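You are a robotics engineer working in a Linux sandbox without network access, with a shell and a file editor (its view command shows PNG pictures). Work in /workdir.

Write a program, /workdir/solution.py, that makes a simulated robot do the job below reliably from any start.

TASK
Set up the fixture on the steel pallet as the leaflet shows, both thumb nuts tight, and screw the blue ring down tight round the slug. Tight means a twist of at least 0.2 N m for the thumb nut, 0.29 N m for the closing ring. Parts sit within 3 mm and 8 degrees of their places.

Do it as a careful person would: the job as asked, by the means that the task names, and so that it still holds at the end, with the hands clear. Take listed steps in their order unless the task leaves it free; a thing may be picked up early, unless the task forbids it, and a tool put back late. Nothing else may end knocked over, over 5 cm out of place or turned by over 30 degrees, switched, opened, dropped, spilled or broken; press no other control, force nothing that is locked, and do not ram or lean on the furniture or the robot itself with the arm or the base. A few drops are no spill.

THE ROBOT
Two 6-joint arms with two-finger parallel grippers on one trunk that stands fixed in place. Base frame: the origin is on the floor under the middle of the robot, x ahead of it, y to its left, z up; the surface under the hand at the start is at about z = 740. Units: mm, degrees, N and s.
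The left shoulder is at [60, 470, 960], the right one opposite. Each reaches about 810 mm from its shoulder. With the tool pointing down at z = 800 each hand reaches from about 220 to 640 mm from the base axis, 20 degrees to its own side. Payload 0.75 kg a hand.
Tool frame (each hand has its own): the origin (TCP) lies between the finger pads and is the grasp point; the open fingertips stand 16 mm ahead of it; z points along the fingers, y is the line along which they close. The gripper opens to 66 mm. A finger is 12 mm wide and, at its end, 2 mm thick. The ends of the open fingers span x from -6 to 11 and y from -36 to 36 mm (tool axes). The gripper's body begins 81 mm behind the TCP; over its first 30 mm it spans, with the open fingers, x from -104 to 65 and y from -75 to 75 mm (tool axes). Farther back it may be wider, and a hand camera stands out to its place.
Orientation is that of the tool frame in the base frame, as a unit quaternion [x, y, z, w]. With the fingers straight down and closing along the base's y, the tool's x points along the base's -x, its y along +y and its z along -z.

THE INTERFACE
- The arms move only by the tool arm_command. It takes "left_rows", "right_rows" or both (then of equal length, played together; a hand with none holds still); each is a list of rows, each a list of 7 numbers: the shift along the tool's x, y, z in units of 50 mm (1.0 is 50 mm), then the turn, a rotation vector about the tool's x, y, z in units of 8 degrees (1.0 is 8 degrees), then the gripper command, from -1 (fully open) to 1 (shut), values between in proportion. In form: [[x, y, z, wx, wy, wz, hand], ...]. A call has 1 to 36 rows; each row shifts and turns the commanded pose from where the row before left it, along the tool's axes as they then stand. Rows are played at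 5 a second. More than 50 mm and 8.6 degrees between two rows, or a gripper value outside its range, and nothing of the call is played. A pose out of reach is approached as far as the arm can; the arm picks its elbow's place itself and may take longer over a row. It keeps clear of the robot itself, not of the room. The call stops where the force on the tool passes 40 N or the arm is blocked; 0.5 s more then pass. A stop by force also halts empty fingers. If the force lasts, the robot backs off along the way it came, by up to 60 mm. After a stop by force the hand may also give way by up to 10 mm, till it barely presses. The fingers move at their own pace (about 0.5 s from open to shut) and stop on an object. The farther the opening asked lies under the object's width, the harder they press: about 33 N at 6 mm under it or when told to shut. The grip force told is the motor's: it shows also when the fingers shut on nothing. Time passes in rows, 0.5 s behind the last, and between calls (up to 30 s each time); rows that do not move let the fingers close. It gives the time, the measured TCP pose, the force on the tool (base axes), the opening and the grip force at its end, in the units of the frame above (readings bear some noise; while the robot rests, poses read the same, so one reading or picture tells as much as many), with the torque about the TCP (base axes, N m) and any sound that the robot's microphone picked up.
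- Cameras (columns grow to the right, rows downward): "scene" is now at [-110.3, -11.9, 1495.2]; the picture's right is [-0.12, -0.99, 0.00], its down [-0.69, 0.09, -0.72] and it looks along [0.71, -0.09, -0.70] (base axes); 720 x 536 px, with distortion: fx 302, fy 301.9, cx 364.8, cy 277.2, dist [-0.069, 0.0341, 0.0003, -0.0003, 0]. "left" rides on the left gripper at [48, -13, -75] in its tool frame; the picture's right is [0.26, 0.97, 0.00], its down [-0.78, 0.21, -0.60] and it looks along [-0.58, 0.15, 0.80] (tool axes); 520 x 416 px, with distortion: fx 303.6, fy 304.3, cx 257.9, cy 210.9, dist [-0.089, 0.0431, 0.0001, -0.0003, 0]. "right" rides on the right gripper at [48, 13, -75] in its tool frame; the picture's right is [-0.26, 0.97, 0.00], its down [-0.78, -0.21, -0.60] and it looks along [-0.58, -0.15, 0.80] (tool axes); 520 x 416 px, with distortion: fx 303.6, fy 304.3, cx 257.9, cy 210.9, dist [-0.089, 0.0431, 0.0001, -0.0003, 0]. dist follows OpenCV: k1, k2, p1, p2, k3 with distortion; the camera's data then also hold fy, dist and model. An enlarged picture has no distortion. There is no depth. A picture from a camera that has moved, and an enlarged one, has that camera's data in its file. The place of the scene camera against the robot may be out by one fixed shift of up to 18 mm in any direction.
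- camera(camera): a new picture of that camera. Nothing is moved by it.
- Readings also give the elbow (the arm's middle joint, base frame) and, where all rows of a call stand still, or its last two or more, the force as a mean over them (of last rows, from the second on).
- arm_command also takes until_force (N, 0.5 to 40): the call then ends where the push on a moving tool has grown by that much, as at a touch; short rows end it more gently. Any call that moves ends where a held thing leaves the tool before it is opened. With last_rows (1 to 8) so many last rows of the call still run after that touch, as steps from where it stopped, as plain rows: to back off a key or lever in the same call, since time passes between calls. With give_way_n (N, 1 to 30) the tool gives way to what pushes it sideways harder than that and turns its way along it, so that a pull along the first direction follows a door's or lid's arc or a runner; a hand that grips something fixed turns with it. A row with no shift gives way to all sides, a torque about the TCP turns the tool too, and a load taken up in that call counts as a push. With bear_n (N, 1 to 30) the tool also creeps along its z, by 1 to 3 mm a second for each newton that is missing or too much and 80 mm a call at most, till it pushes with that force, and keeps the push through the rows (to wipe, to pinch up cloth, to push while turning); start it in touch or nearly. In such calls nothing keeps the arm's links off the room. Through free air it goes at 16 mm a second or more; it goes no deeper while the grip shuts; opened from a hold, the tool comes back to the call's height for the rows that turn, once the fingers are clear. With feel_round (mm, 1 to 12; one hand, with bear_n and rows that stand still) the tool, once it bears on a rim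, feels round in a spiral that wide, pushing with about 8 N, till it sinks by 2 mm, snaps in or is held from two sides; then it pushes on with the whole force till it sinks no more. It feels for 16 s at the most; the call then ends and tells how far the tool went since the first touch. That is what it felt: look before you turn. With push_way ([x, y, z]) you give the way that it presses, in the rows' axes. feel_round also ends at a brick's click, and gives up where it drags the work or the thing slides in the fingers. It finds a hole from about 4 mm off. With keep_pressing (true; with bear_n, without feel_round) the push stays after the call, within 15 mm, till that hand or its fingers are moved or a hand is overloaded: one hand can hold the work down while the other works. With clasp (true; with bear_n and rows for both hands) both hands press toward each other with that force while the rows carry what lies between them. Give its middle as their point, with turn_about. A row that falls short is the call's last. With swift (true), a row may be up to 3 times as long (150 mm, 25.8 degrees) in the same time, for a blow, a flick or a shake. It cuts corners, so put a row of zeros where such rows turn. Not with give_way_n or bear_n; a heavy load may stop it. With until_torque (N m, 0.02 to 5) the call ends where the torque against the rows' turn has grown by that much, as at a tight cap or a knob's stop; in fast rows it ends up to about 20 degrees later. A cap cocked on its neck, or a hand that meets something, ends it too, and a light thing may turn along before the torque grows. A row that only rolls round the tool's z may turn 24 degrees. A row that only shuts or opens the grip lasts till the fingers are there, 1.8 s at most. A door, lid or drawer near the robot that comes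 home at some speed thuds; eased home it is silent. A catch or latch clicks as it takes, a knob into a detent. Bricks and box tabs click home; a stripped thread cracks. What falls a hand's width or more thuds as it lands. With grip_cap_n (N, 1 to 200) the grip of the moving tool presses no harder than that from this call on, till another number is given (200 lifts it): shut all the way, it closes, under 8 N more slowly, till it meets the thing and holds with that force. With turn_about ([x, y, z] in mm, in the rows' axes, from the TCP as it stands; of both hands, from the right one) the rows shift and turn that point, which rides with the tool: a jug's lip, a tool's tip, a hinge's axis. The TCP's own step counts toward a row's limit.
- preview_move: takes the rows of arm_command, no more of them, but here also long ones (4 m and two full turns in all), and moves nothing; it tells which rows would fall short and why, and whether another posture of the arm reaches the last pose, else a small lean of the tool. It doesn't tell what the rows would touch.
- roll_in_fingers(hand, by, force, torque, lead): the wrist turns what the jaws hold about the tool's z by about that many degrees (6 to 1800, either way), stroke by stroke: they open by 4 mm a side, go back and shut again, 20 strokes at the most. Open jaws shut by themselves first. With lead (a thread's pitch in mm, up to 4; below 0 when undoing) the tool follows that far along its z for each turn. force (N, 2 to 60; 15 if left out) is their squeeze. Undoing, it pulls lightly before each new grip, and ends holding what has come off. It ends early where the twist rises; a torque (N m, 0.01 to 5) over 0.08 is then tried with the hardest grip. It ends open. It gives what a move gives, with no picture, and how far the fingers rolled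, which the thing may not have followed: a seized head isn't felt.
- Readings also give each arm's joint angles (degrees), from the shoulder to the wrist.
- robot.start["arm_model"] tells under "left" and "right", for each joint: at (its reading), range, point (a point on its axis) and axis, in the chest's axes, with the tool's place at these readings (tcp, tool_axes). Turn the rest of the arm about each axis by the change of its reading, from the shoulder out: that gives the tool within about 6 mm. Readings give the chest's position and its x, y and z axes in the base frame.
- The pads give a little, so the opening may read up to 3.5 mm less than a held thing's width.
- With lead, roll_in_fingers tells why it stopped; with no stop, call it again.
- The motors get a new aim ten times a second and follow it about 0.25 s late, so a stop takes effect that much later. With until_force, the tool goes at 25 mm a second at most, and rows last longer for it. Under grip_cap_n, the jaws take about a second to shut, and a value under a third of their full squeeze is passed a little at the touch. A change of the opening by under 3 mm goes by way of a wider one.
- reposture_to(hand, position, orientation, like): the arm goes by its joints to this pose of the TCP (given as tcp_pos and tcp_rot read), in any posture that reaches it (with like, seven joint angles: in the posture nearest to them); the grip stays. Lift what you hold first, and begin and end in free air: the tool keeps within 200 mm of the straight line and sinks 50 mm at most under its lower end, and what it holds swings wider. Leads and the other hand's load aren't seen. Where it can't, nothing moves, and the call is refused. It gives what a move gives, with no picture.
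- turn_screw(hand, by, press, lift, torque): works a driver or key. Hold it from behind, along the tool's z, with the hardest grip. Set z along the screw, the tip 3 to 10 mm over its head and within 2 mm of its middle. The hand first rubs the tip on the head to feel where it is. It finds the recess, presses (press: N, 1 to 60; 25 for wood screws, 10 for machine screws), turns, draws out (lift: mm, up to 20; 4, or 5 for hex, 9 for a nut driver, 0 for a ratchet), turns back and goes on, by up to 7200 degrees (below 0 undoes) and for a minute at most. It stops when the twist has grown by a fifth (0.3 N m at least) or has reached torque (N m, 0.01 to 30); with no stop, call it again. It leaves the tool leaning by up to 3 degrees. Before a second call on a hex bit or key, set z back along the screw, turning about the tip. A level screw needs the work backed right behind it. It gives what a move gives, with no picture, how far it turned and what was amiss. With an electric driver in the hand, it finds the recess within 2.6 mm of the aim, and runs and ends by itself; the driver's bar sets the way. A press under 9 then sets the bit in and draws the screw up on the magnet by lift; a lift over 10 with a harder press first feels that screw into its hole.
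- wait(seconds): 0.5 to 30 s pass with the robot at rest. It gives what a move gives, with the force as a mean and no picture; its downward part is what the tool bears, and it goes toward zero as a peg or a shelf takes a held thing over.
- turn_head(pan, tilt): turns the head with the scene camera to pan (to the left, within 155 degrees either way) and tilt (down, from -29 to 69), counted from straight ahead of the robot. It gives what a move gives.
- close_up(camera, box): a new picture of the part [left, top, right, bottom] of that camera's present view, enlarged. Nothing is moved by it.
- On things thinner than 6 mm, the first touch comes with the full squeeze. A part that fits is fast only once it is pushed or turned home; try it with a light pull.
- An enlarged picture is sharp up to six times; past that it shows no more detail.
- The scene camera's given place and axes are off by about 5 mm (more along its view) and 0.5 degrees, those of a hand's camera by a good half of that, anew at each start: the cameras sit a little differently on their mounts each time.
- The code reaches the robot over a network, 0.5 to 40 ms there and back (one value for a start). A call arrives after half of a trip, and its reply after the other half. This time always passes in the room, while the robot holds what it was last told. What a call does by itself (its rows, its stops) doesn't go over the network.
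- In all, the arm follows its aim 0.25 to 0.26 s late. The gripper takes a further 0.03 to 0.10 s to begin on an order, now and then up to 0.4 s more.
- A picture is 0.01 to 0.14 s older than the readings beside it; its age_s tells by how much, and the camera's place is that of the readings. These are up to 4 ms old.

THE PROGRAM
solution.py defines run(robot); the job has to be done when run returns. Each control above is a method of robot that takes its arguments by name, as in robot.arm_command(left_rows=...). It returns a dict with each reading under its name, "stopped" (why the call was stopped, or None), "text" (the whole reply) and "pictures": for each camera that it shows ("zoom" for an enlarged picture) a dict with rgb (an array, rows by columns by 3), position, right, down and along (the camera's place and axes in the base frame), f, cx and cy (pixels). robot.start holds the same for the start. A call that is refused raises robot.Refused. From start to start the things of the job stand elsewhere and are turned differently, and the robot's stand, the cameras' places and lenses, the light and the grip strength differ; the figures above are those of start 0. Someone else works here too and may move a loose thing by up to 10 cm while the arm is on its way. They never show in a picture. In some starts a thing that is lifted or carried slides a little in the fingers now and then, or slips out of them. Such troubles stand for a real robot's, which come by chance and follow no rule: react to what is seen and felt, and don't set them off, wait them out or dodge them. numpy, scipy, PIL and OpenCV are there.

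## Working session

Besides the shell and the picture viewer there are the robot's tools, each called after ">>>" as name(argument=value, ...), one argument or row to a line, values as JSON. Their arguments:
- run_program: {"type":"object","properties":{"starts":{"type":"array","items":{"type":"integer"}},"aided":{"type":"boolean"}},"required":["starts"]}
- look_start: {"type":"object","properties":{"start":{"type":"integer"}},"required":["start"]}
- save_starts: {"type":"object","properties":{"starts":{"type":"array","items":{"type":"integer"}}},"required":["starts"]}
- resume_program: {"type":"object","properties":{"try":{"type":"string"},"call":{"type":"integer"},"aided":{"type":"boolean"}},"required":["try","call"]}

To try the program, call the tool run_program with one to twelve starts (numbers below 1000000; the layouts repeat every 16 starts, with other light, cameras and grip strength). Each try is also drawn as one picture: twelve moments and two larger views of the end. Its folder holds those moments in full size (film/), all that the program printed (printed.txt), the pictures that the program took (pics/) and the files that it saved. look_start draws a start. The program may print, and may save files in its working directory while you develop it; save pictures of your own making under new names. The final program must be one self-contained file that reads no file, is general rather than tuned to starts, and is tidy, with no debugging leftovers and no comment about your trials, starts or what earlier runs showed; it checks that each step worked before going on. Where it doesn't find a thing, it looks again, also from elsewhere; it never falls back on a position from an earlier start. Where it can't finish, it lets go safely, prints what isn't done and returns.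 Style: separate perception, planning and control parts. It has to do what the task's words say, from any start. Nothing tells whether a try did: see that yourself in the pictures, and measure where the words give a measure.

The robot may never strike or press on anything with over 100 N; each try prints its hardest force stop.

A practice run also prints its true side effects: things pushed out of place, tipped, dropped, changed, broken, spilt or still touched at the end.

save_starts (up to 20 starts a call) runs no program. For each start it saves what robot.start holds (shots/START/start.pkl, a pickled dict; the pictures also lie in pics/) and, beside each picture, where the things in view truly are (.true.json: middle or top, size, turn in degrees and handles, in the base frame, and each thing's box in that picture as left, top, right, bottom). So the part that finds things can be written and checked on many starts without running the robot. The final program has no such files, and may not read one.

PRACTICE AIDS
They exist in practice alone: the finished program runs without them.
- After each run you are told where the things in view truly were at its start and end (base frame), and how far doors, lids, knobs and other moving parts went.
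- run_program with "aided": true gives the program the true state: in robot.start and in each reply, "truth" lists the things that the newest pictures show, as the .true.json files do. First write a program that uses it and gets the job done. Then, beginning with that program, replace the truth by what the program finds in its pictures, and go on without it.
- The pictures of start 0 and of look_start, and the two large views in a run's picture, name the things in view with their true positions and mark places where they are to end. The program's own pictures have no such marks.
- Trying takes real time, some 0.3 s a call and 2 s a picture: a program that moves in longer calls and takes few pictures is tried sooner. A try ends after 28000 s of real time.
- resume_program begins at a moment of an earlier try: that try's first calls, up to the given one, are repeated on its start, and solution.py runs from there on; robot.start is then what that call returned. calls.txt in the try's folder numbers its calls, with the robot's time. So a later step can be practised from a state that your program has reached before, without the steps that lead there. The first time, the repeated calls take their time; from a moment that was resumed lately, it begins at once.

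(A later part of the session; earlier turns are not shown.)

```bash
cd /workdir; cat src/d_survey.py
```

```text
def stitch(views, f):
    """One picture from several that were taken from the same place."""
    corners = np.vstack([(np.array([(4, 4), view.size - 5]) - view.centre) / view.f * f for view in views])
    low, high = corners.min(0), corners.max(0)
    grid = np.stack(np.meshgrid(*(np.arange(a, b) for a, b in zip(low, high))), -1)
    total, weights = np.zeros(grid.shape[:2] + (3,), np.float32), np.zeros(grid.shape[:2], np.float32)
    for view in views:
        pixels = grid / f * view.f + view.centre
        weight = np.minimum(pixels, view.size - 1 - pixels).min(-1).clip(0, 12).astype(np.float32)
        colours = view.sample(cv2.GaussianBlur(view.rgb, (0, 0), 0.4 * view.f / f), pixels).astype(np.float32)
        shared = (weight > 0) & (weights > 0)
        if shared.any():
            colours *= np.median((total[shared] / weights[shared, None] + 1) / (colours[shared] + 1))
        total += colours * weight[..., None]
        weights += weight
    right, down, along = views[0].pose[:3, :3].T
    return View(dict(rgb=(total / weights.clip(1e-3)[..., None]).clip(0, 255).astype(np.uint8), f=f,
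                     cx=-low[0], cy=-low[1], right=right, down=down, along=along, position=views[0].eye))


def blur(image, size):
    """A wide Gaussian blur, worked out on a smaller copy."""
    step = max(1.0, size / 3)
    small = cv2.resize(image, None, fx=1 / step, fy=1 / step, interpolation=cv2.INTER_AREA)
    return cv2.resize(cv2.GaussianBlur(small, (0, 0), size / step), image.shape[::-1], interpolation=cv2.INTER_CUBIC)


def colour_maps(view, wood):
    """How well each pixel has each colour of the kit, given the colour of the wood in that light."""
    rgb = np.log((cv2.GaussianBlur(view.rgb, (0, 0), 0.8).astype(np.float32) + 4) / (wood + 4).astype(np.float32))
    light, cool, red = rgb.mean(2), rgb[..., 2] - rgb[..., 0], rgb[..., 0] - rgb[..., 1]

    def ramp(values, zero, one):
        return ((values - zero) / (one - zero)).clip(0, 1)

    return dict(blue=ramp(cool, 0.75, 1.1) * ramp(light, -2.4, -1.9),
                gold=ramp(cool, -0.3, -0.55) * ramp(light, -2.2, -1.7),
                black=ramp(light, -0.9, -1.3) * ramp(cool, 1.1, 0.8) * ramp(cool, -0.8, -0.5),
                steel=ramp(cool, 0.08, 0.2) * ramp(cool, 0.95, 0.7) * ramp(light, -1.3, -0.9) * ramp(red, 0.1, 0.04),
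                paper=ramp(cool, 0.12, 0.25) * ramp(cool, 0.95, 0.7) * ramp(light, -0.05, 0.1),
                wood=ramp(np.abs(cool + 0.03), 0.3, 0.18) * ramp(light, -1.1, -0.8))


COLOUR = dict(pallet='steel', holder='blue', riser='gold', chuck='steel', ring='blue', slug='steel',
              jaw='black', nut='gold', pin='steel')
CLEAR_SCORE = dict(holder=0.7, riser=0.75, chuck=0.7, ring=0.66, slug=0.6, jaw=0.65, nut=0.7, pin=0.6)


def face_points(view, body, others):
    """Pixels of the body's skin that should show its own colour; bare metal shows it facing up."""
    skin = body.skin
    if COLOUR[body.kind] == 'steel':
        skin = skin[body.distance(skin + 2.5 * Z) > 2.2]
    skin = skin[::max(1, len(skin) // 120)]
    if len(skin) and body.kind not in ('jaw', 'ring'):
        skin = skin + 0.12 * (skin.mean(0) - skin)
    for other in others:
        if other is not body and len(skin):
            skin = skin[~hidden(skin, view.eye, other)]
    return view.project(skin)[0]


def colour_share(view, colours, body, others):
    pixels = face_points(view, body, others)
    pixels = pixels[view.contains(pixels)]
    return float(view.sample(colours[COLOUR[body.kind]], pixels[None]).mean()) if len(pixels) > 2 else 0.0


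def stances(kind, level):
    """Ways that a part may rest, as turns about its middle: the plain ones first, then the odd ones."""
    if kind in ROUND_KINDS:
        rod = kind in ('pin', 'slug')
        tilts = ((0,), (90,), (70,)) if rod else ((0,), (18, 34, 48, 180), (65, 90, 115, 135, 155))
        steps = {0: 1, 180: 1, 90: 18 if rod else 24}
        yaws = lambda tilt: np.linspace(0, 180 if rod and tilt == 90 else 360, steps.get(tilt, 16), endpoint=False)
        return [turn(Z, yaw) @ turn(Y, tilt) for tilt in tilts[level] for yaw in yaws(tilt)]
    if kind == 'jaw':
        tilts = ([turn(X, 0)], [turn(X, 90), turn(X, -90)],
                 [turn(X, 180)] + [turn(X, -90) @ turn(Z, roll) for roll in (-35, 35)])[level]
        return [turn(Z, yaw) @ tilt for tilt in tilts for yaw in range(0, 360, 15)]
    tilts = ([turn(X, 0)], [turn(axis, sign * angle) for axis, angle in ((Y, 12), (X, 22)) for sign in (-1, 1)],
             [turn(X, 90), turn(X, -90), turn(X, 38), turn(X, -38), turn(X, 160), turn(X, -160)])[level]
    return [turn(Z, yaw) @ tilt for tilt in tilts for yaw in range(0, 180, 5)]


def grounds_among(bodies):
    return [body for body in bodies if body.shape.deck is not None and not body.loose]


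def ground_levels(points, grounds):
    """The height of the bench or of the highest of the grounds under each point."""
    floor = np.full(len(points), BENCH_Z)
    for ground in grounds:
        local = carry(inverse(ground.pose), points)
        local[:, 2] = ground.shape.deck - 4
        inside = ground.shape.solids[0].distance(local) < -0.8
        floor = np.where(inside, np.maximum(floor, ground.pose[2, 3] + ground.shape.deck), floor)
    return floor


def rest_height(body, grounds):
    """How far a body is above where it would first touch the ground."""
    skin = body.skin
    return float((skin[:, 2] - ground_levels(skin, grounds)).min())


def rest_poses(body, eye, grounds):
    """The places along the line of sight where a body could rest: on a ground or beside it."""
    way = unit(body.middle - eye)
    way = way / -way[2]
    start = shift(way * (body.skin[:, 2].min() - BENCH_Z)) @ body.pose
    lifts = np.arange(0.0, 46.0, 2.0)
    heights = np.array([rest_height(body.at(shift(-way * lift) @ start), grounds) for lift in lifts])
    free = heights > -1.5
    firsts = np.flatnonzero(free & ~np.r_[False, free[:-1]])
    poses = [shift(-way * (lifts[i] - heights[i] * (heights[i] < 2.5))) @ start for i in firsts]
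    return poses or [body.pose]


def overlap(body, others):
    """How deep a body lies in any of the others."""
    skin = body.skin
    near = [other for other in others if other is not body
            and norm(other.middle - body.middle) < other.shape.radius + body.shape.radius]
    return max([0.0] + [-min(other.distance(skin).min(), body.distance(other.skin).min()) for other in near])


def cover(view, bodies):
    """A mask of the pixels that the bodies take up."""
    mask = np.zeros(view.rgb.shape[:2], np.uint8)
    for body in bodies:
        for solid in body.shape.solids:
            skin = body.shape.skin[solid.distance(body.shape.skin) < 0.5]
            pixels = view.project(carry(body.pose, skin))[0].clip(-5000, 5000)
            cv2.fillConvexPoly(mask, cv2.convexHull(pixels.round().astype(np.int32)), 1)
    return mask


class Finder:
    """Looks for parts in one view of the bench."""

    def __init__(self, view, board=None):
        self.view, self.board = view, board
        self.scale = view.f / norm(view.on_level(view.size / 2, BOARD_Z) - view.eye)
        self.colours = colour_maps(view, self.wood_colour())
        self.paper = self.printed_sheets()
        self.bench = self.bench_top()
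        self.claimed = np.zeros(view.rgb.shape[:2], np.float32)

    def wood_colour(self):
        grid = np.stack(np.meshgrid(np.linspace(-1, 1, 40), np.linspace(-1, 1, 24)), -1).reshape(-1, 2)
        if self.board:
            pixels = self.view.project(carry(self.board.pose, np.c_[grid * (BOARD_SIZE / 2 - 15), 0 * grid[:, 0]]))[0]
        else:
            pixels = self.view.size / 2 * (1 + 0.6 * grid)
        return np.median(self.view.sample(self.view.rgb, pixels[None])[0], axis=0)

    def printed_sheets(self):
        """A mask of the leaflets, whose pictures look like parts."""
        sheets = np.zeros(self.view.rgb.shape[:2], np.uint8)
        white = cv2.morphologyEx((self.colours['paper'] > 0.5).astype(np.uint8), cv2.MORPH_CLOSE, np.ones((5, 5)))
        for contour in cv2.findContours(white, cv2.RETR_EXTERNAL, cv2.CHAIN_APPROX_SIMPLE)[0]:
            if cv2.contourArea(contour) > (50 * self.scale) ** 2 and contour[:, 0, 1].min() < 0.06 * self.view.size[1]:
                cv2.fillConvexPoly(sheets, cv2.convexHull(contour), 1)
        return sheets

    def bench_top(self):
        """A mask of the bench, with all that stands on it."""
        wood = (np.maximum(self.colours['wood'], self.colours['gold']) > 0.5).astype(np.uint8)
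        wood = cv2.morphologyEx(cv2.morphologyEx(wood, cv2.MORPH_OPEN, np.ones((3, 3))), cv2.MORPH_CLOSE, np.ones((7, 7)))
        contour = max(cv2.findContours(wood, cv2.RETR_EXTERNAL, cv2.CHAIN_APPROX_SIMPLE)[0], key=cv2.contourArea)
        return cv2.fillConvexPoly(np.zeros_like(wood), cv2.convexHull(contour), 1)

    def off_board(self, points):
        if not self.board:
            return np.zeros(len(points))
        return (np.abs(carry(inverse(self.board.pose), points)[:, :2]) - BOARD_SIZE / 2).max(1).clip(0)

    def spots(self, kind, known, count=5):
        """Points round which the part's colour gathers and no known thing accounts for it."""
        taken = cover(self.view, [body for body in known if body.kind != 'board'])
        colour = self.colours[COLOUR[kind]] * cv2.erode(self.bench & ~(taken | self.paper), np.ones((5, 5)))
        size = dict(nut=7, jaw=11, ring=16, holder=16).get(kind, 24) * self.scale
        mass = blur(colour, size) - 0.8 * blur(colour, 2.5 * size)
        rows, columns = np.nonzero((mass >= cv2.dilate(mass, np.ones((int(2 * size) + 1,) * 2))) & (mass > 0.04))
        points = self.view.on_level(np.stack([columns, rows], 1), BOARD_Z + 10)
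        return points[np.argsort(-mass[rows, columns] / (1 + (self.off_board(points) / 70) ** 2))][:count]

    def grid(self, step):
        """Points all over the bench near the board. Polished rods mirror the wood and make no spots."""
        half = BOARD_SIZE / 2 + 110
        xy = np.stack(np.meshgrid(*(np.arange(-h, h + step / 2, step) for h in half)), -1).reshape(-1, 2)
        points = carry(self.board.pose, np.c_[xy, np.full(len(xy), 10.0)])
        return points[self.view.contains(self.view.project(points)[0], 10)]

    def credit(self, body, known):
        """How believable a pose is by its colour and its place, from 0 to 1."""
        foot = self.view.project(body.middle * (1, 1, 0) + Z * body.skin[:, 2].min())[0][None, None]
        if self.view.sample(self.paper, foot).any() or overlap(body, known) > 12:
            return 0.0
        colour = colour_share(self.view, self.colours, body, known)
        far = np.clip((self.off_board(body.middle[None])[0] - 45) / 40, 0, 1)
        pixels = Trace(self.view, body).pixels
        borrowed = self.view.sample(self.claimed, pixels[None]).mean() if len(pixels) else 0.0
        return min(1.0, 0.45 + 0.8 * colour) * (1 - 0.25 * far) * min(1.0, 1.15 - 0.7 * borrowed)

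    def guesses(self, kind, level, known):
        """Rough poses of a part, the likeliest first."""
        view, shape, rod = self.view, SHAPES[kind], kind in ('pin', 'slug')
        points, reach = (self.grid(90), 52) if rod else (self.spots(kind, known), 8 + 0.4 * shape.radius)
        result = []
        for point, stance in itertools.product(points, stances(kind, level)):
            body, way = Body(kind, shift(point) @ stance @ shift(-shape.middle)), unit(point - view.eye)
            body.pose = shift(way / way[2] * (BOARD_Z - 10 * (level > 0) - body.skin[:, 2].min())) @ body.pose
            cell = 0.9 + shape.radius / 70
            for score, move in best_shifts(view, [body], [], reach, 5 if rod and not level else 2, cell):
                move = move - way * move[2] / way[2]
                result.append((score, body.at(shift(move) @ body.pose)))
        result = sorted(result, key=lambda entry: -entry[0])[:120]
        result = sorted([(score * self.credit(body, known), body) for score, body in result], key=lambda entry: -entry[0])
        chosen = []
        for score, body in result:
            if score and sum(norm(body.middle - other.middle) < 15 for other in chosen) < (6 if level else 2):
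                chosen.append(body)
        return chosen[:12]

    def refine(self, rough, level, known):
        """Fits a rough pose, keeping the part on its ground; gives the best score and body."""
        view, best = self.view, (0.0, rough)
        grounds = grounds_among(known)
        tilt = 0.05 if level == 0 else 10
        for pose in rest_poses(rough, view.eye, grounds):
            body = rough.at(pose)
            for rounds in (WIDE[:3], FINE):
                fit([view], [body], [Freedom([body], body.middle, spread((6, 6, 0.1), (tilt, tilt, 8)))], known, rounds)
                body.pose = min(rest_poses(body, view.eye, grounds), key=lambda p: gap(p, body.pose)[0])
            share, visible = agreement([view], body, known)
            score = share * visible / (0.75 + 0.25 * visible) * self.credit(body, known) * (overlap(body, known) < 3.5)
            best = max(best, (score - 0.03 * level, body), key=lambda entry: entry[0])
        return best

    def polish(self, best, level, known):
        """Tries the fit again from poses round the best one."""
        for axis, angle in itertools.product((X, Y, Z), (-1, 1)):
            body = best[1]
            rough = body.at(turn(body.pose[:3, :3] @ axis, angle * 250 / body.shape.radius, body.middle) @ body.pose)
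            best = max(best, self.refine(rough, level, known), key=lambda entry: entry[0])
        return best

    def find(self, kind, known):
        """The likeliest pose of a part of this kind that is not among the known things, with its score."""
        best, sure = (0.0, None), CLEAR_SCORE[kind]
        self.claimed[:] = 0
        for body in known:
            for pixel in Trace(self.view, body, known).pixels:
                cv2.circle(self.claimed, tuple(pixel.round().astype(int)), round(1.5 * self.scale), 1.0, -1)
        for level in range(3):
            found = (0.0, None)
            for rough in self.guesses(kind, level, known):
                found = max(found, self.refine(rough, level, known), key=lambda entry: entry[0])
                if found[0] > sure + 0.06:
                    break
            if level and found[0] > max(0.3, best[0] - 0.15):
                found = self.polish(found, level, known)
            best = max(best, found, key=lambda entry: entry[0])
            if best[0] > sure:
                break
        return best


def locate_kit(view):
    """Finds the pallet and the board, and corrects the view's pose by their known sizes."""
    finder, start, best = Finder(view), view.pose, (0.0,)
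    for rough in finder.guesses('pallet', 0, [])[:4]:
        for climb in (0, 14, -14):
            view.pose = shift(Z * climb) @ start
            pixel = finder.view.project(shift(Z * climb)[:3, 3] + rough.middle)[0]
            middle = view.on_level(pixel, BOARD_Z + rough.shape.middle[2])
            pallet = rough.at(shift(middle - rough.middle) @ rough.pose)
            fit([view], [pallet], [Freedom([pallet], middle, spread((6, 6, 0.01), (0.01, 0.01, 5)))])
            board = Body('board', pallet.pose)
            move = best_shifts(view, [board], [pallet], 45, cell_mm=2.0)[0][1]
            board.pose = shift(view.on_level(view.project(board.pose[:3, 3] + move)[0], BOARD_Z) * (1, 1, 0)
                               - board.pose[:3, 3] * (1, 1, 0)) @ board.pose
            freedoms = [Freedom([body], body.middle, spread((15, 15, 0.01), (0.01, 0.01, 2))) for body in (pallet, board)]
            freedoms.append(Freedom([view], view.eye, spread((0.01, 0.01, 12), (0.4, 0.4, 0.01))))
            fit([view], [pallet, board], freedoms, [pallet], ((4, 4),) + WIDE)
            score = min(agreement([view], body, [pallet])[0] for body in (pallet, board))
            best = max(best, (score, view.pose, pallet, board), key=lambda entry: entry[0])
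        if best[0] > 0.65:
            break
    view.pose = best[1] if best[0] else start
    return best[2:] if best[0] > 0.45 else None


class Terrain:
    """How high unknown things beside the board may stand, judged by their outlines in one view."""

    CELL = 5.0

    def __init__(self, finder, known):
        view, colours = finder.view, finder.colours
        strange = (np.maximum(colours['wood'], colours['gold']) < 0.4) & (cv2.erode(finder.bench, np.ones((15, 15))) > 0)
        strange = (strange | (finder.paper > 0)) & (cv2.dilate(cover(view, known), np.ones((9, 9))) == 0)
        strange = cv2.morphologyEx(strange.astype(np.uint8), cv2.MORPH_OPEN, np.ones((3, 3)))
        gap_px = int(14 * finder.scale)
        strange = cv2.morphologyEx(strange, cv2.MORPH_CLOSE, np.ones((gap_px, 3)))
        self.corner = finder.board.middle[:2] - 480
        xy = self.corner + self.CELL * np.stack(np.meshgrid(np.arange(192), np.arange(192), indexing='ij'), -1)
        feet = view.project(np.dstack([xy, np.full(xy.shape[:2], BENCH_Z)]))[0]
        rising = view.contains(feet)
        self.heights = np.zeros(xy.shape[:2], np.float32)
        for height in range(0, 280, 6):
            pixels = view.project(np.dstack([xy, np.full(xy.shape[:2], BENCH_Z + height)]))[0]
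            rising &= view.sample(strange, pixels) > 0
            self.heights[rising] = height + 6
        tall = cv2.dilate(self.heights * (self.heights > 14), np.ones((3, 3)))
        inward = cv2.distanceTransform((tall > 0).astype(np.uint8), cv2.DIST_L2, 3) * self.CELL
        self.heights = BENCH_Z + np.minimum(tall, 10 + 3.5 * inward)

    def clearance(self, points):
        cells = ((points[:, :2] - self.corner) / self.CELL).round().astype(int).clip(0, 191)
        heights = self.heights[cells[:, 0], cells[:, 1]]
        return (points[:, 2] - heights) * np.where(heights > BENCH_Z, 0.6, 1.0)
```

```bash
cd /workdir; cat src/f_kinematics.py src/g_arm.py
```

```text
# =====================================================================================
# CONTROL
# =====================================================================================

class Chain:
    """Kinematics of one arm: waist, shoulder, elbow, forearm roll, wrist pitch, wrist roll."""

    LEAST_BEND = 15.0

    def __init__(self, model, chest):
        points = np.array(model['point']) + chest
        self.shoulder, elbow, wrist = points[1], points[3], points[5]
        self.lengths = norm(elbow - self.shoulder), norm(wrist - elbow), norm(model['tcp'] + chest - wrist)
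        hand = np.sign(model['axis'][0][2])
        crook = angle_between(elbow - self.shoulder, wrist - elbow) - model['at'][3]
        self.signs = np.array([hand, 1, 1, hand, 1, hand])
        self.zeros = np.array([0, -crook, crook, 0, 0, 0])

    def from_reading(self, angles):
        return np.delete(angles, 2) * self.signs + self.zeros

    def links(self, q):
        upper, fore, hand = self.lengths
        steps = ((self.shoulder, Z), (0 * Z, Y), (upper * Z, Y), (fore * Z, Z), (0 * Z, Y), (0 * Z, Z))
        poses = [np.eye(4)]
        for (offset, axis), angle in zip(steps, q):
            poses.append(poses[-1] @ shift(offset) @ turn(axis, angle))
        return poses[1:] + [poses[-1] @ shift(hand * Z)]

    def forward(self, q):
        return self.links(q)[-1]

    def jacobian(self, q, back=0.0):
        """The twist for a degree of each joint, at a point so far behind the TCP."""
        links = self.links(q)
        axes = np.array([link[:3, k] for link, k in zip(links, (2, 1, 1, 2, 1, 2))])
        levers = carry(links[-1], -back * Z) - np.array([link[:3, 3] for link in links[:6]])
        return np.radians(np.hstack([np.cross(axes, levers), axes]).T)

    def wrist(self, poses):
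        return poses[..., :3, 3] - self.lengths[2] * poses[..., :3, 2] - self.shoulder

    def slack(self, poses):
        """How much farther the wrist could go from the shoulder."""
        farthest = sum(self.lengths[:2]) * np.cos(np.radians(self.LEAST_BEND / 2))
        return farthest - np.linalg.norm(self.wrist(poses), axis=-1)

    def solve(self, poses, least_bend=LEAST_BEND):
        """Joint angles of poses; one out of reach is approached as far as the arm can."""
        upper, fore, _ = self.lengths
        x, y, z = np.moveaxis(self.wrist(poses), -1, 0)
        cosine = (x * x + y * y + z * z - upper ** 2 - fore ** 2) / (2 * upper * fore)
        bend = np.maximum(np.arccos(np.clip(cosine, -1, 1)), np.radians(least_bend))
        lift = np.arctan2(np.hypot(x, y), z) - np.arctan2(fore * np.sin(bend), upper + fore * np.cos(bend))
        waist, slope = np.arctan2(y, x), lift + bend
        row_x, row_y, row_z = np.moveaxis(poses[..., :3, :3], (-2, -1), (0, 1))
        out, side = np.cos(waist) * row_x + np.sin(waist) * row_y, np.cos(waist) * row_y - np.sin(waist) * row_x
        below, ahead = np.cos(slope) * out - np.sin(slope) * row_z, np.sin(slope) * out + np.cos(slope) * row_z
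        return np.degrees(np.stack([waist, lift, bend, np.arctan2(side[2], below[2]), np.arccos(np.clip(ahead[2], -1, 1)),
                                    np.arctan2(ahead[1], -ahead[0])], -1))


class Calibration:
    """A Kalman filter for where a tool truly is, given its joint readings.

    Its state holds joint offsets, the joints' sag under the arm's own weight, a shift of the
    arm's base and a twist of the tool.
    """

    SIGMA = np.r_[[0.7, 0.7, 1.0, 2.6, 2.6, 2.8], [0.3, 0.3, 0.5, 0.8, 0.8, 0.3], [10, 10, 4], spread(1.0, 0.5)]

    def __init__(self, chain):
        self.chain = chain
        self.state, self.covariance = np.zeros(21), np.diag(self.SIGMA ** 2)

    def doubted(self):
        """A copy that is nearly as unsure as at first."""
        other = Calibration(self.chain)
        other.state, other.covariance = self.state, self.covariance + 0.6 * other.covariance
        return other

    def leverage(self, q):
        """How hard a weight at the hand bends each joint, about 1 at the most."""
        return -self.chain.jacobian(q, back=90)[2] / np.radians([1, 550, 300, 110, 110, 1e6])

    def pose(self, q):
        bent = q + self.state[:6] + self.state[6:12] * self.leverage(q)
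        return shift(self.state[12:15]) @ self.chain.forward(bent) @ screw(self.state[15:], 0 * Z)

    def bare(self, poses):
        """Poses of the tool, less the errors at both ends of the chain."""
        return shift(-self.state[12:15]) @ poses @ inverse(screw(self.state[15:], 0 * Z))

    def solve(self, pose):
        """The joint readings at which the tool is truly at this pose."""
        pose = self.bare(pose)
        offsets = self.state[:6] + self.state[6:12] * self.leverage(self.chain.solve(pose) - self.state[:6])
        return self.chain.solve(pose, Chain.LEAST_BEND + offsets[2]) - offsets

    def sensitivity(self, q):
        joints = self.chain.jacobian(q)
        return np.hstack([joints, joints * self.leverage(q), np.eye(6)[:, :3], np.kron(np.eye(2), self.pose(q)[:3, :3])])

    def doubt(self, q):
        """The covariance of the tool's pose."""
        rows = self.sensitivity(q)
        return rows @ self.covariance @ rows.T + np.diag(spread(0.1, 0.03) ** 2)

    def learn(self, q, twist, covariance):
        """Takes in what a fit found, which began from doubt(q)."""
        before = self.doubt(q)
        gain = self.covariance @ self.sensitivity(q).T @ np.linalg.inv(before)
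        self.state = self.state + gain @ twist
        self.covariance = self.covariance - gain @ (before - covariance) @ gain.T

    def loosen(self, variances):
        """Lets the joint offsets wander, as they do with travel and load."""
        self.covariance[range(6), range(6)] += variances


class Friction:
    """A Kalman filter for each joint: how far its aim is off, and by what play it trails the aim."""

    SCATTER = np.array([0.09, 0.15, 0.22, 0.12, 0.16, 0.14])
    SOFTNESS = np.array([0.3, 1.0, 0.6, 0.5, 0.6, 0.4])

    def __init__(self):
        self.play = np.array([0.10, 1.10, 0.30, 0.14, 0.18, 0.14])
        self.covariance = np.zeros((6, 2, 2))
        self.covariance[:, 1, 1] = (0.25 * self.play) ** 2
        self.loosen(0.6)

    def loosen(self, degrees):
        self.covariance[:, 0, 0] += (degrees * self.SOFTNESS) ** 2

    def learn(self, way, misses):
        """Takes in by how much the joints that moved missed their goals; gives the errors of their aims."""
        rows = np.stack([np.abs(way), -way], 1)
        linked = np.einsum('jab,jb->ja', self.covariance, rows)
        gain = linked / ((rows * linked).sum(1) + self.SCATTER ** 2)[:, None]
        self.play = (self.play + gain[:, 1] * misses).clip(0.03, 1.8)
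        self.covariance -= gain[:, :, None] * linked[:, None, :]
        self.covariance[:, 1, 1] += (0.03 * self.play * way) ** 2
        return gain[:, 0] * misses


class Arm:
    """One soft arm. Its aims lead the joints by their play in a move, and rest on them afterwards."""

    FULL_OPENING, PAD_GIVE = 66.0, 1.5

    def __init__(self, link, side):
        self.link, self.side = link, side
        self.chain = Chain(link.reading['arm_model'][side], link.CHEST)
        self.calibration, self.friction = Calibration(self.chain), Friction()
        self.q = self.read_joints(link.reading)
        self.aim = self.q.copy()
        self.opening = self.FULL_OPENING
        self.load = self.hold = self.grip_width = None
        self.mount = inverse(self.chain.forward(self.q)) @ View(link.reading['pictures'][side]).pose

    # ---- state

    def read_joints(self, reading):
        """Joint angles from the coarse joint readings and the finer reading of the tool's pose."""
        q = self.chain.from_reading(reading[f'{self.side}_joint angles'])
        pose = frame(Rotation.from_quat(reading[f'{self.side}_tcp_rot']).as_matrix(), reading[f'{self.side}_tcp_pos'])
        weights = 1 / spread(0.12, 0.06)
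        rows = np.vstack([self.chain.jacobian(q) * weights[:, None], np.eye(6) / 0.04])
        return q + np.linalg.lstsq(rows, np.r_[twist_to(self.chain.forward(q), pose) * weights, np.zeros(6)])[0]

    def refresh(self):
        q = self.read_joints(self.link.reading)
        self.calibration.loosen(0.0006 * np.abs(q - self.q) + 0.003 * np.minimum(np.abs(q - self.q), 1.0))
        self.q = q
        self.carry_load()

    def carry_load(self):
        if self.load:
            self.load.pose = self.pose @ self.hold

    @property
    def pose(self):
        return self.calibration.pose(self.q)

    @property
    def width(self):
        return self.link.reading[f'{self.side}_gripper_width']

    @property
    def force(self):
        return np.array(self.link.reading[f'{self.side}_contact_force'])

    @property
    def twist(self):
        """The torque against a clockwise turn about the vertical."""
        return self.link.reading[f'{self.side}_torque'][2]

    def bodies(self, pose):
        """The fingers and the palm at a pose of the tool."""
        width = self.width + self.PAD_GIVE * bool(self.load)
        fingers = [Body('finger', pose @ shift(side * width / 2 * Y), FINGERS[side]) for side in (-1, 1)]
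        return fingers + [Body('palm', pose)]

    # ---- motion

    def rows(self, aims):
        """Rows of arm_command that take the aim through these joint angles."""
        poses = [self.chain.forward(aim) for aim in [self.aim] + aims]
        rows = []
        for start, end in zip(poses, poses[1:]):
            distance, angle = gap(start, end)
            rolls = distance < 1e-6 and norm(start[:3, 2] - end[:3, 2]) < 1e-8
            count = int(max(distance / 48, angle / (23.5 if rolls else 7.8))) + 1
            stops = [between(start, end, k / count) for k in range(count + 1)]
            for a, b in zip(stops, stops[1:]):
                twist = (twist_to(np.eye(4), inverse(a) @ b) / spread(50.0, 8.0)).round(7)
                rows.append([*map(float, twist), 1 - 2 * self.opening / self.FULL_OPENING])
        return rows

    def command(self, aims, **options):
        """Plays aims; gives why the arm stopped early, if it did."""
        rows, stopped = self.rows(aims), None
        while rows and not stopped:
            stopped = self.link.call('arm_command', **{f'{self.side}_rows': rows[:36]}, **options)['stopped']
            rows = rows[36:]
        self.aim = aims[-1]
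        if stopped:
            self.forget_aim()
        return stopped

    def forget_aim(self):
        self.aim = self.q.copy()
        self.friction.loosen(1.0)

    def lead(self, path):
        """The aims that take the joints through a path, and the way that each joint moves last."""
        way, turned, aims = np.zeros(6), self.q, []
        for q in path:
            moves = np.where(way * (q - turned) > 0, True, np.abs(q - turned) > np.where(way, 0.1, 0.03))
            way, turned = np.where(moves, np.sign(q - turned), way), np.where(moves, q, turned)
            aims.append(turned + way * self.friction.play)
        return aims, way, turned

    def follow(self, path, **options):
        """Takes the joints through a path in free air, a row for each point."""
        start = self.q
        aims, way, end = self.lead(path)
        stopped = self.command(aims + [aims[-1]] * (1 + (len(aims) > 1)) + [end], **options)
        if not stopped:
            self.friction.loosen(0.03 + 0.012 * np.abs(end - start).max())
            self.aim = self.aim + self.friction.learn(way, self.q - end) + 0.5 * (way == 0) * (self.q - end)
        return stopped

    def push(self, path, **options):
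        """Like follow, but the arm may be held back on its way, and then keeps pushing."""
        aims = self.lead(path)[0]
        return self.command(aims + aims[-1:], **options)

    def relax(self):
        self.command([self.q])

    def line(self, goal, step, start=None):
        """The joints' path for a straight move of the tool, gentle at both ends."""
        start = self.pose if start is None else start
        distance, angle = gap(start, goal)
        return [self.calibration.solve(between(start, goal, share)) for share in eased(max(distance / step, angle / 5))]

    def move(self, goal, step=25.0, **options):
        return self.follow(self.line(goal, step), **options)

    def dip(self, depth):
        """The joint angles after sinking by the shoulder alone, which leaves the other joints at rest."""
        return self.q + np.eye(6)[1] * depth / -self.chain.jacobian(self.q)[2, 1]

    def trim(self, goal, point, tolerance, axes, tries):
        """Brings the tool to a pose by as few joints as will do; gives the miss as a share of the tolerance.

        The miss is judged at a point that rides with the tool, along the columns of axes.
        """
        for attempt in range(tries + 1):
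            pose = self.pose
            judge = np.eye(6)
            judge[:3, 3:] = np.cross(carry(pose, point) - pose[:3, 3], np.eye(3))
            judge[:3] = np.linalg.solve(axes, judge[:3])
            judge /= tolerance[:, None]
            miss, rows = judge @ twist_to(pose, goal), judge @ self.chain.jacobian(self.q)
            worst = max(norm(miss[:2]), *np.abs(miss[2:]))
            if worst < 1 + 0.6 * attempt / tries or attempt == tries:
                return worst
            options = []
            for chosen in np.array(list(itertools.product((0, 1), repeat=6))[1:]):
                used = rows * chosen
                change = np.linalg.solve(used.T @ used + 0.3 * np.eye(6), used.T @ miss)
                options.append((((miss - used @ change) ** 2).sum() + 0.6 * ((used * Friction.SCATTER) ** 2).sum(), change))
            self.follow([self.q + min(options, key=lambda option: option[0])[1]])

    def set_opening(self, opening, **options):
        self.opening = float(np.clip(opening, 0, self.FULL_OPENING))
        self.command([self.aim], **options)


def eased(count):
    """Shares of a move of so many full steps, with shorter steps at both ends."""
    steps = np.ones(max(int(np.ceil(count)), 1))
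    if count > 1.5:
        steps = np.r_[0.45, np.ones(int(np.ceil(count - 1.2))), 0.55, 0.2]
    return np.cumsum(steps) / steps.sum()


class Link:
    """The robot, with its latest reading and both arms."""

    CHEST = np.array([0.0, 0.0, 960.0])

    def __init__(self, robot):
        self.robot, self.reading = robot, robot.start
        self.arms = [Arm(self, side) for side in ('left', 'right')]

    def call(self, name, **arguments):
        self.reading = getattr(self.robot, name)(**arguments)
        for arm in self.arms:
            arm.refresh()
        return self.reading

    def close_up(self, camera, zoom=1.0, way=Z):
        """An enlarged picture round a direction given in the camera's axes."""
        lens = self.robot.start['pictures'][camera]
        size = np.array(lens['rgb'].shape[1::-1])
        middle = np.array([lens['cx'], lens['cy']]) + lens['f'] * way[:2] / max(way[2], 1e-3)
        corner = (middle - size / zoom / 2).clip(0, size - size / zoom)
        box = [int(round(edge)) for edge in (*corner, *(corner + size / zoom))]
        return View(self.robot.close_up(camera=camera, box=box)['pictures']['zoom'])
```

```bash
cd /workdir; cat src/h_plan.py
```

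```text
# =====================================================================================
# PLANNING
# =====================================================================================

TIP = 16.0
FINGER_MIDDLE = 2.0
DOWNWARD = turn(Y, 180)


class Grasp:
    """A way to hold a part: the tool's pose in the part's frame, and the width between the pads."""

    def __init__(self, anchor, depth, yaw, lean, width, cost, offset=FINGER_MIDDLE):
        self.pose = shift(anchor) @ turn(Z, yaw) @ turn(Y, lean) @ DOWNWARD @ shift(-offset, 0, depth - TIP)
        self.width, self.lean, self.depth, self.cost = width, lean, depth, cost
        self.opening = min(width + 16, Arm.FULL_OPENING)


def make_grasps(kind):
    """The fingers' middle line crosses the anchor, so deep behind their tips, leaning about the closing line."""
    leans = [sign * lean for lean in (0, 5, 10, 15, 20, 27, 35, 42, 48) for sign in (1, -1)][1:]
    steep = [sign * lean for lean in (60, 75, 90, 105, 120, 132, 138, 150, 165) for sign in (1, -1)]
    table = dict(
        pin=(10.0, [0], leans + steep[:6], [((0, 0, 30), 7, 0), ((0, 0, 29), 3, 0.5), ((0, 0, 28), 0.5, 1.0)]),
        slug=(25.0, [0], leans + steep[:6], [((0, 0, 49), 7, 0), ((0, 0, 42), 7, 0.3)]),
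        nut=(26.0, [0], leans + steep, [((0, 0, 11), 6.5, 0), ((0, 0, 11), 4, 0.4), ((0, 0, 11), 2, 0.9)]),
        ring=(58.0, [0], leans + steep, [((0, 0, 16), 7, 0), ((0, 0, 19), 5, 0.4)]),
        chuck=(46.0, range(0, 180, 15), leans[:13], [((0, 0, 24), 7, 0)]),
        riser=(56.0, [0], leans, [((0, 0, 8), 5.5, 0), ((0, 0, 8), 3, 0.4)]),
        jaw=(36.0, [90, -90], leans + steep[:6], [((0, 2.5, 34), 7, 0), ((0, 2.5, 30), 3, 0.4), ((0, 4, 26), 0, 1.0)]))
    width, yaws, leans, anchors = table[kind]
    offset = 0.5 if kind in ('nut', 'ring') else FINGER_MIDDLE
    return [Grasp(anchor, depth, yaw, lean, width, cost + abs(lean) / 60 + (min(abs(lean), 50) / 45) ** 2, offset)
            for anchor, depth, cost in anchors for yaw in yaws for lean in leans]


def make_symmetries(kind):
    """The motions that leave a part as it is."""
    step = 15 if kind in ROUND_KINDS else 360 if kind == 'jaw' else 180
    flips = [np.eye(4)] + [turn(X, 180, Z * HEIGHT[kind] / 2)] * (kind in ('pin', 'slug', 'riser'))
    return [flip @ turn(Z, yaw) for flip in flips for yaw in range(0, 360, step)]


GRASPS = {kind: sorted(make_grasps(kind), key=lambda grasp: grasp.cost) for kind in HEIGHT}
SYMMETRIES = {kind: np.array(make_symmetries(kind)) for kind in HEIGHT}


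def hand_points(opening):
    """Points on the gripper and the margin that each should keep; the margins grow toward the wrist."""
    points = np.vstack([FINGERS[side].skin + side * opening / 2 * Y for side in (-1, 1)] + [SHAPES['palm'].skin])
    return points, 0.6 + 0.055 * (TIP - points[:, 2])


class Planner:
    """Chooses grasps, resting places and paths."""

    APPROACH = 42.0
    RESTAGING = 2.2

    def __init__(self, world):
        self.world = world

    @staticmethod
    def strain(arm, poses, rise):
        """How awkward it is for the arm to be at each pose and to rise from it; infinite if it can't."""
        poses = arm.calibration.bare(poses)
        slack = np.minimum(arm.chain.slack(poses), arm.chain.slack(shift(Z * rise) @ poses))
        _, _, bend, twist, pitch, roll = arm.chain.solve(poses).T
        lean = np.degrees(np.arccos(np.clip(-poses[..., 2, 2], -1, 1)))
        able = (slack > 2) & (lean < 53) & (bend < 150) & (pitch > 22) & (pitch < 118) & (abs(twist) < 80) & (abs(roll) < 163)
        cost = 1.5 * (1 - slack / 30).clip(0) ** 2 + (roll / 200) ** 2 + (twist / 70) ** 2 + (lean / 60) ** 2
        return np.where(able, cost, np.inf)

    def crowding(self, pose, opening, part):
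        """A cost for how near the open hand comes to other things at a pose and on its way there."""
        points, margins = hand_points(opening)
        room = np.inf
        for back in (0, 15, self.APPROACH):
            room = min(room, self.world.clearance(carry(pose @ shift(-back * Z), points), margins, [part]))
            if room < 0:
                return np.inf
        return 1.2 * max(0.0, 1 - room / 5) ** 2

    def best_pose(self, arm, part, poses, grasp, opening, rise, limit):
        """The cost and the index of the pose of the part at which the grasp comes easiest."""
        tools = poses @ grasp.pose
        strains, best = self.strain(arm, tools, rise), (limit, None)
        for k in np.argsort(strains):
            if strains[k] >= best[0]:
                break
            cost = strains[k] + self.crowding(tools[k], opening, part)
            if cost < best[0]:
                best = (cost, k)
        return best

    def direct(self, part, start, ends, rise, limit=np.inf):
        """The cheapest way to take a part from a pose to one of the ends in one hold."""
        symmetries = SYMMETRIES[part.kind]
        spins = symmetries[symmetries[:, 2, 2] > 0]
        starts, finishes = start @ symmetries, np.concatenate([end @ spins for end in ends])
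        best = Transfer(limit)
        for grasp, arm in itertools.product(GRASPS[part.kind], self.world.link.arms):
            budget = best.cost - grasp.cost
            if budget > 0 and self.strain(arm, finishes @ grasp.pose, rise).min() < budget:
                picking, i = self.best_pose(arm, part, starts, grasp, grasp.opening, 15, budget)
                if i is not None:
                    placing, j = self.best_pose(arm, part, finishes, grasp, grasp.width + 7, rise, budget - picking)
                    if j is not None:
                        best = Transfer(grasp.cost + picking + placing, arm, grasp, starts[i], finishes[j], j // len(spins))
        return best if best.arm else Transfer(np.inf)

    def free_spots(self, part, count):
        """Upright poses of a part on the board with room round them, those nearest to the pallet first."""
        world, spots = self.world, []
        half = BOARD_SIZE / 2 - 20
        grid = [(x, y, 0) for x in np.arange(-half[0], half[0], 20) for y in np.arange(-half[1], half[1], 20)]
        points = sorted(carry(world.board.pose, grid), key=lambda p: norm(p - world.pallet.pose[:3, 3]) + 0.6 * p[0])
        yaws = (0,) if part.kind in ROUND_KINDS else (0, 90, 45, 135)
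        for point, yaw, room in ((p, yaw, room) for room in (24, 12) for p in points for yaw in yaws):
            if len(spots) < count and all(norm(point - spot[:3, 3]) > 55 for spot in spots):
                pose = frame(world.board.pose[:3, :3], point) @ turn(Z, yaw)
                skin = part.at(pose).skin
                overhang = (np.abs(carry(inverse(world.board.pose), skin)[:, :2]) - BOARD_SIZE / 2).max()
                if overhang < -3 and world.clearance(skin + 12 * Z, room, [part, world.board]) >= 0 <= world.clearance(
                        skin, min(room, 17), [part, world.board]):
                    spots.append(pose)
        return spots

    def transfer(self, part, seats):
        """The next move on the cheapest way of a part to one of the seats; it may end at a resting place."""
        ends, rise = [seat.pose for seat in seats], seats[0].hover
        best = self.direct(part, part.pose, ends, rise)
        if best.cost < self.RESTAGING + 0.5:
            return best
        spots = self.free_spots(part, 12)
        onward = [self.direct(part, spot, ends, rise, best.cost - self.RESTAGING).cost for spot in spots]
        for k in np.argsort(onward):
            extra = onward[k] + self.RESTAGING
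            if extra < best.cost:
                yaws = range(0, 360, 45) if part.kind == 'jaw' else (0,)
                first = self.direct(part, part.pose, [spots[k] @ turn(Z, yaw) for yaw in yaws], 20, best.cost - extra)
                if first.arm:
                    best = first.staged(extra)
        if best.arm is None and part.axis[2] < 0.1:
            sides = [spot @ turn(Z, yaw) @ turn(X, -90) @ shift(-part.shape.middle) for spot in spots[:4] for yaw in range(0, 360, 30)]
            sides = [shift(Z * (BOARD_Z - part.at(pose).skin[:, 2].min())) @ pose for pose in sides]
            best = self.direct(part, part.pose, sides, 20).staged(2 * self.RESTAGING)
        return best

    def strokes(self, part):
        """The arm, the grasp and the poses of an upright part through which one stroke turns it farthest."""
        poses = np.array([part.pose @ turn(Z, yaw) for yaw in range(0, 360, 5)])
        best = (0, None, None, None)
        for grasp, arm in itertools.product(GRASPS[part.kind], self.world.link.arms):
            if abs(grasp.lean) <= 20 and grasp.depth > 6:
                tools = poses @ grasp.pose
                rolls = arm.chain.solve(arm.calibration.bare(tools))[:, 5]
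                able = np.isfinite(self.strain(arm, tools, 12)) & (np.abs(rolls) < 153)
                order = np.array([k for k in np.argsort(rolls) if able[k]], int)
                run = max(np.split(order, np.flatnonzero(np.diff(rolls[order]) > 9) + 1), key=len)
                merit = len(run) / (1 + abs(grasp.lean) / 15)
                if merit > best[0] and all(np.isfinite(self.crowding(tool, grasp.width + 9, part)) for tool in tools[run[::4]]):
                    best = (merit, arm, grasp, poses[run])
        return best[1:]

    def route(self, arm, goal):
        """A path of the joints to a pose, no higher than it needs to be; None if there is none."""
        points, margins = hand_points(max(arm.opening, arm.width))
        skip = [arm.load]
        if arm.load:
            skin = carry(arm.hold, arm.load.shape.skin)
            points, margins = np.vstack([points, skin]), np.r_[margins, np.zeros(len(skin))]
        ends = [arm.pose, goal]
        lows = [carry(end, points)[:, 2].min() for end in ends]
        for level, tuck in itertools.product(min(lows) + np.arange(0, 260, 15), (0, 70)):
            tops = []
            for end, low in zip(ends, lows):
                inward = unit((arm.chain.shoulder - end[:3, 3]) * (1, 1, 0))
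                tops.append(shift(Z * max(0.0, level - low) + tuck * inward * (level - low > 60)) @ end)
            first, last = (arm.calibration.solve(top) for top in tops)
            distance, angle = gap(*tops)
            count = max(distance / (30 if arm.load else 38), angle / 7, np.abs(last - first).max() / 7)
            across = [first + share * (last - first) for share in eased(count)]
            if distance < 8 and angle < 4 or all(
                    self.world.clearance(carry(arm.calibration.pose(q), points), margins + 12, skip) >= 0
                    for q in np.linspace(first, last, int(count * 2) + 2)):
                up = arm.line(tops[0], 30) if gap(ends[0], tops[0])[0] > 1 else []
                down = arm.line(goal, 25, tops[1]) if gap(goal, tops[1])[0] > 1 else []
                return up + across + down


class Transfer:
    """A plan to move a part once: to the seat with this number, or to a resting place if that is None."""

    def __init__(self, cost, arm=None, grasp=None, start=None, end=None, seat=None):
        self.cost, self.arm, self.grasp, self.start, self.end, self.seat = cost, arm, grasp, start, end, seat

    def staged(self, onward_cost):
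        self.cost, self.seat = self.cost + onward_cost, None
        return self


class Seat:
    """Where a part belongs on the pallet, and the heights over the pallet's foot on its way there.

    The part's foot is clear of everything at top, meets its guide at entry, and slides freely down to
    rest. From there a threaded part is screwed down till it takes a twist, in N m.
    """

    def __init__(self, name, kind, pallet, place, entry, top=None, rest=None, twist=None):
        z = place[2, 3]
        self.name, self.kind, self.pallet, self.place, self.twist = name, kind, pallet, place, twist
        self.entry, self.hover, self.rest = entry - z, (top or entry) + 13 - z, (rest or z) - z
        self.part, self.tight = None, twist is None

    @property
    def pose(self):
        return self.pallet.pose @ self.place

    def height(self, part):
        """How far a part is above the seat."""
        return (part.middle - carry(self.pose, part.shape.middle))[2]


def make_seats(pallet):
    """The seats in the leaflet's order, in groups within which the order is free."""
    chuck = PALLET_TOP + RISER_TOP
    flange, boss = chuck + FLANGE_TOP, chuck + BOSS_TOP
    floor = boss - BORE_DEPTH
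    slug_top = floor + HEIGHT['slug']
    return [
        [Seat('a dowel pin', 'pin', pallet, shift(x, 0, PALLET_TOP - PIN_DEPTH), PALLET_TOP) for x in (-PIN_X, PIN_X)],
        [Seat('the riser', 'riser', pallet, shift(PALLET_TOP * Z), STUD_TOP)],
        [Seat('the chuck body', 'chuck', pallet, shift(chuck * Z), STUD_TOP)],
        [Seat('a thumb nut', 'nut', pallet, shift(x, 0, flange), STUD_TOP, rest=flange + 7.5, twist=0.2)
         for x in (-STUD_X, STUD_X)],
        [Seat('a soft jaw', 'jaw', pallet, shift(floor * Z) @ turn(Z, yaw), boss) for yaw in (0, 180)],
        [Seat('the slug', 'slug', pallet, shift(floor * Z), floor + HEIGHT['jaw'])],
        [Seat('the ring', 'ring', pallet, shift(RING_Z * Z), slug_top - 26, top=slug_top, rest=RING_Z + 6, twist=0.29)]]
```

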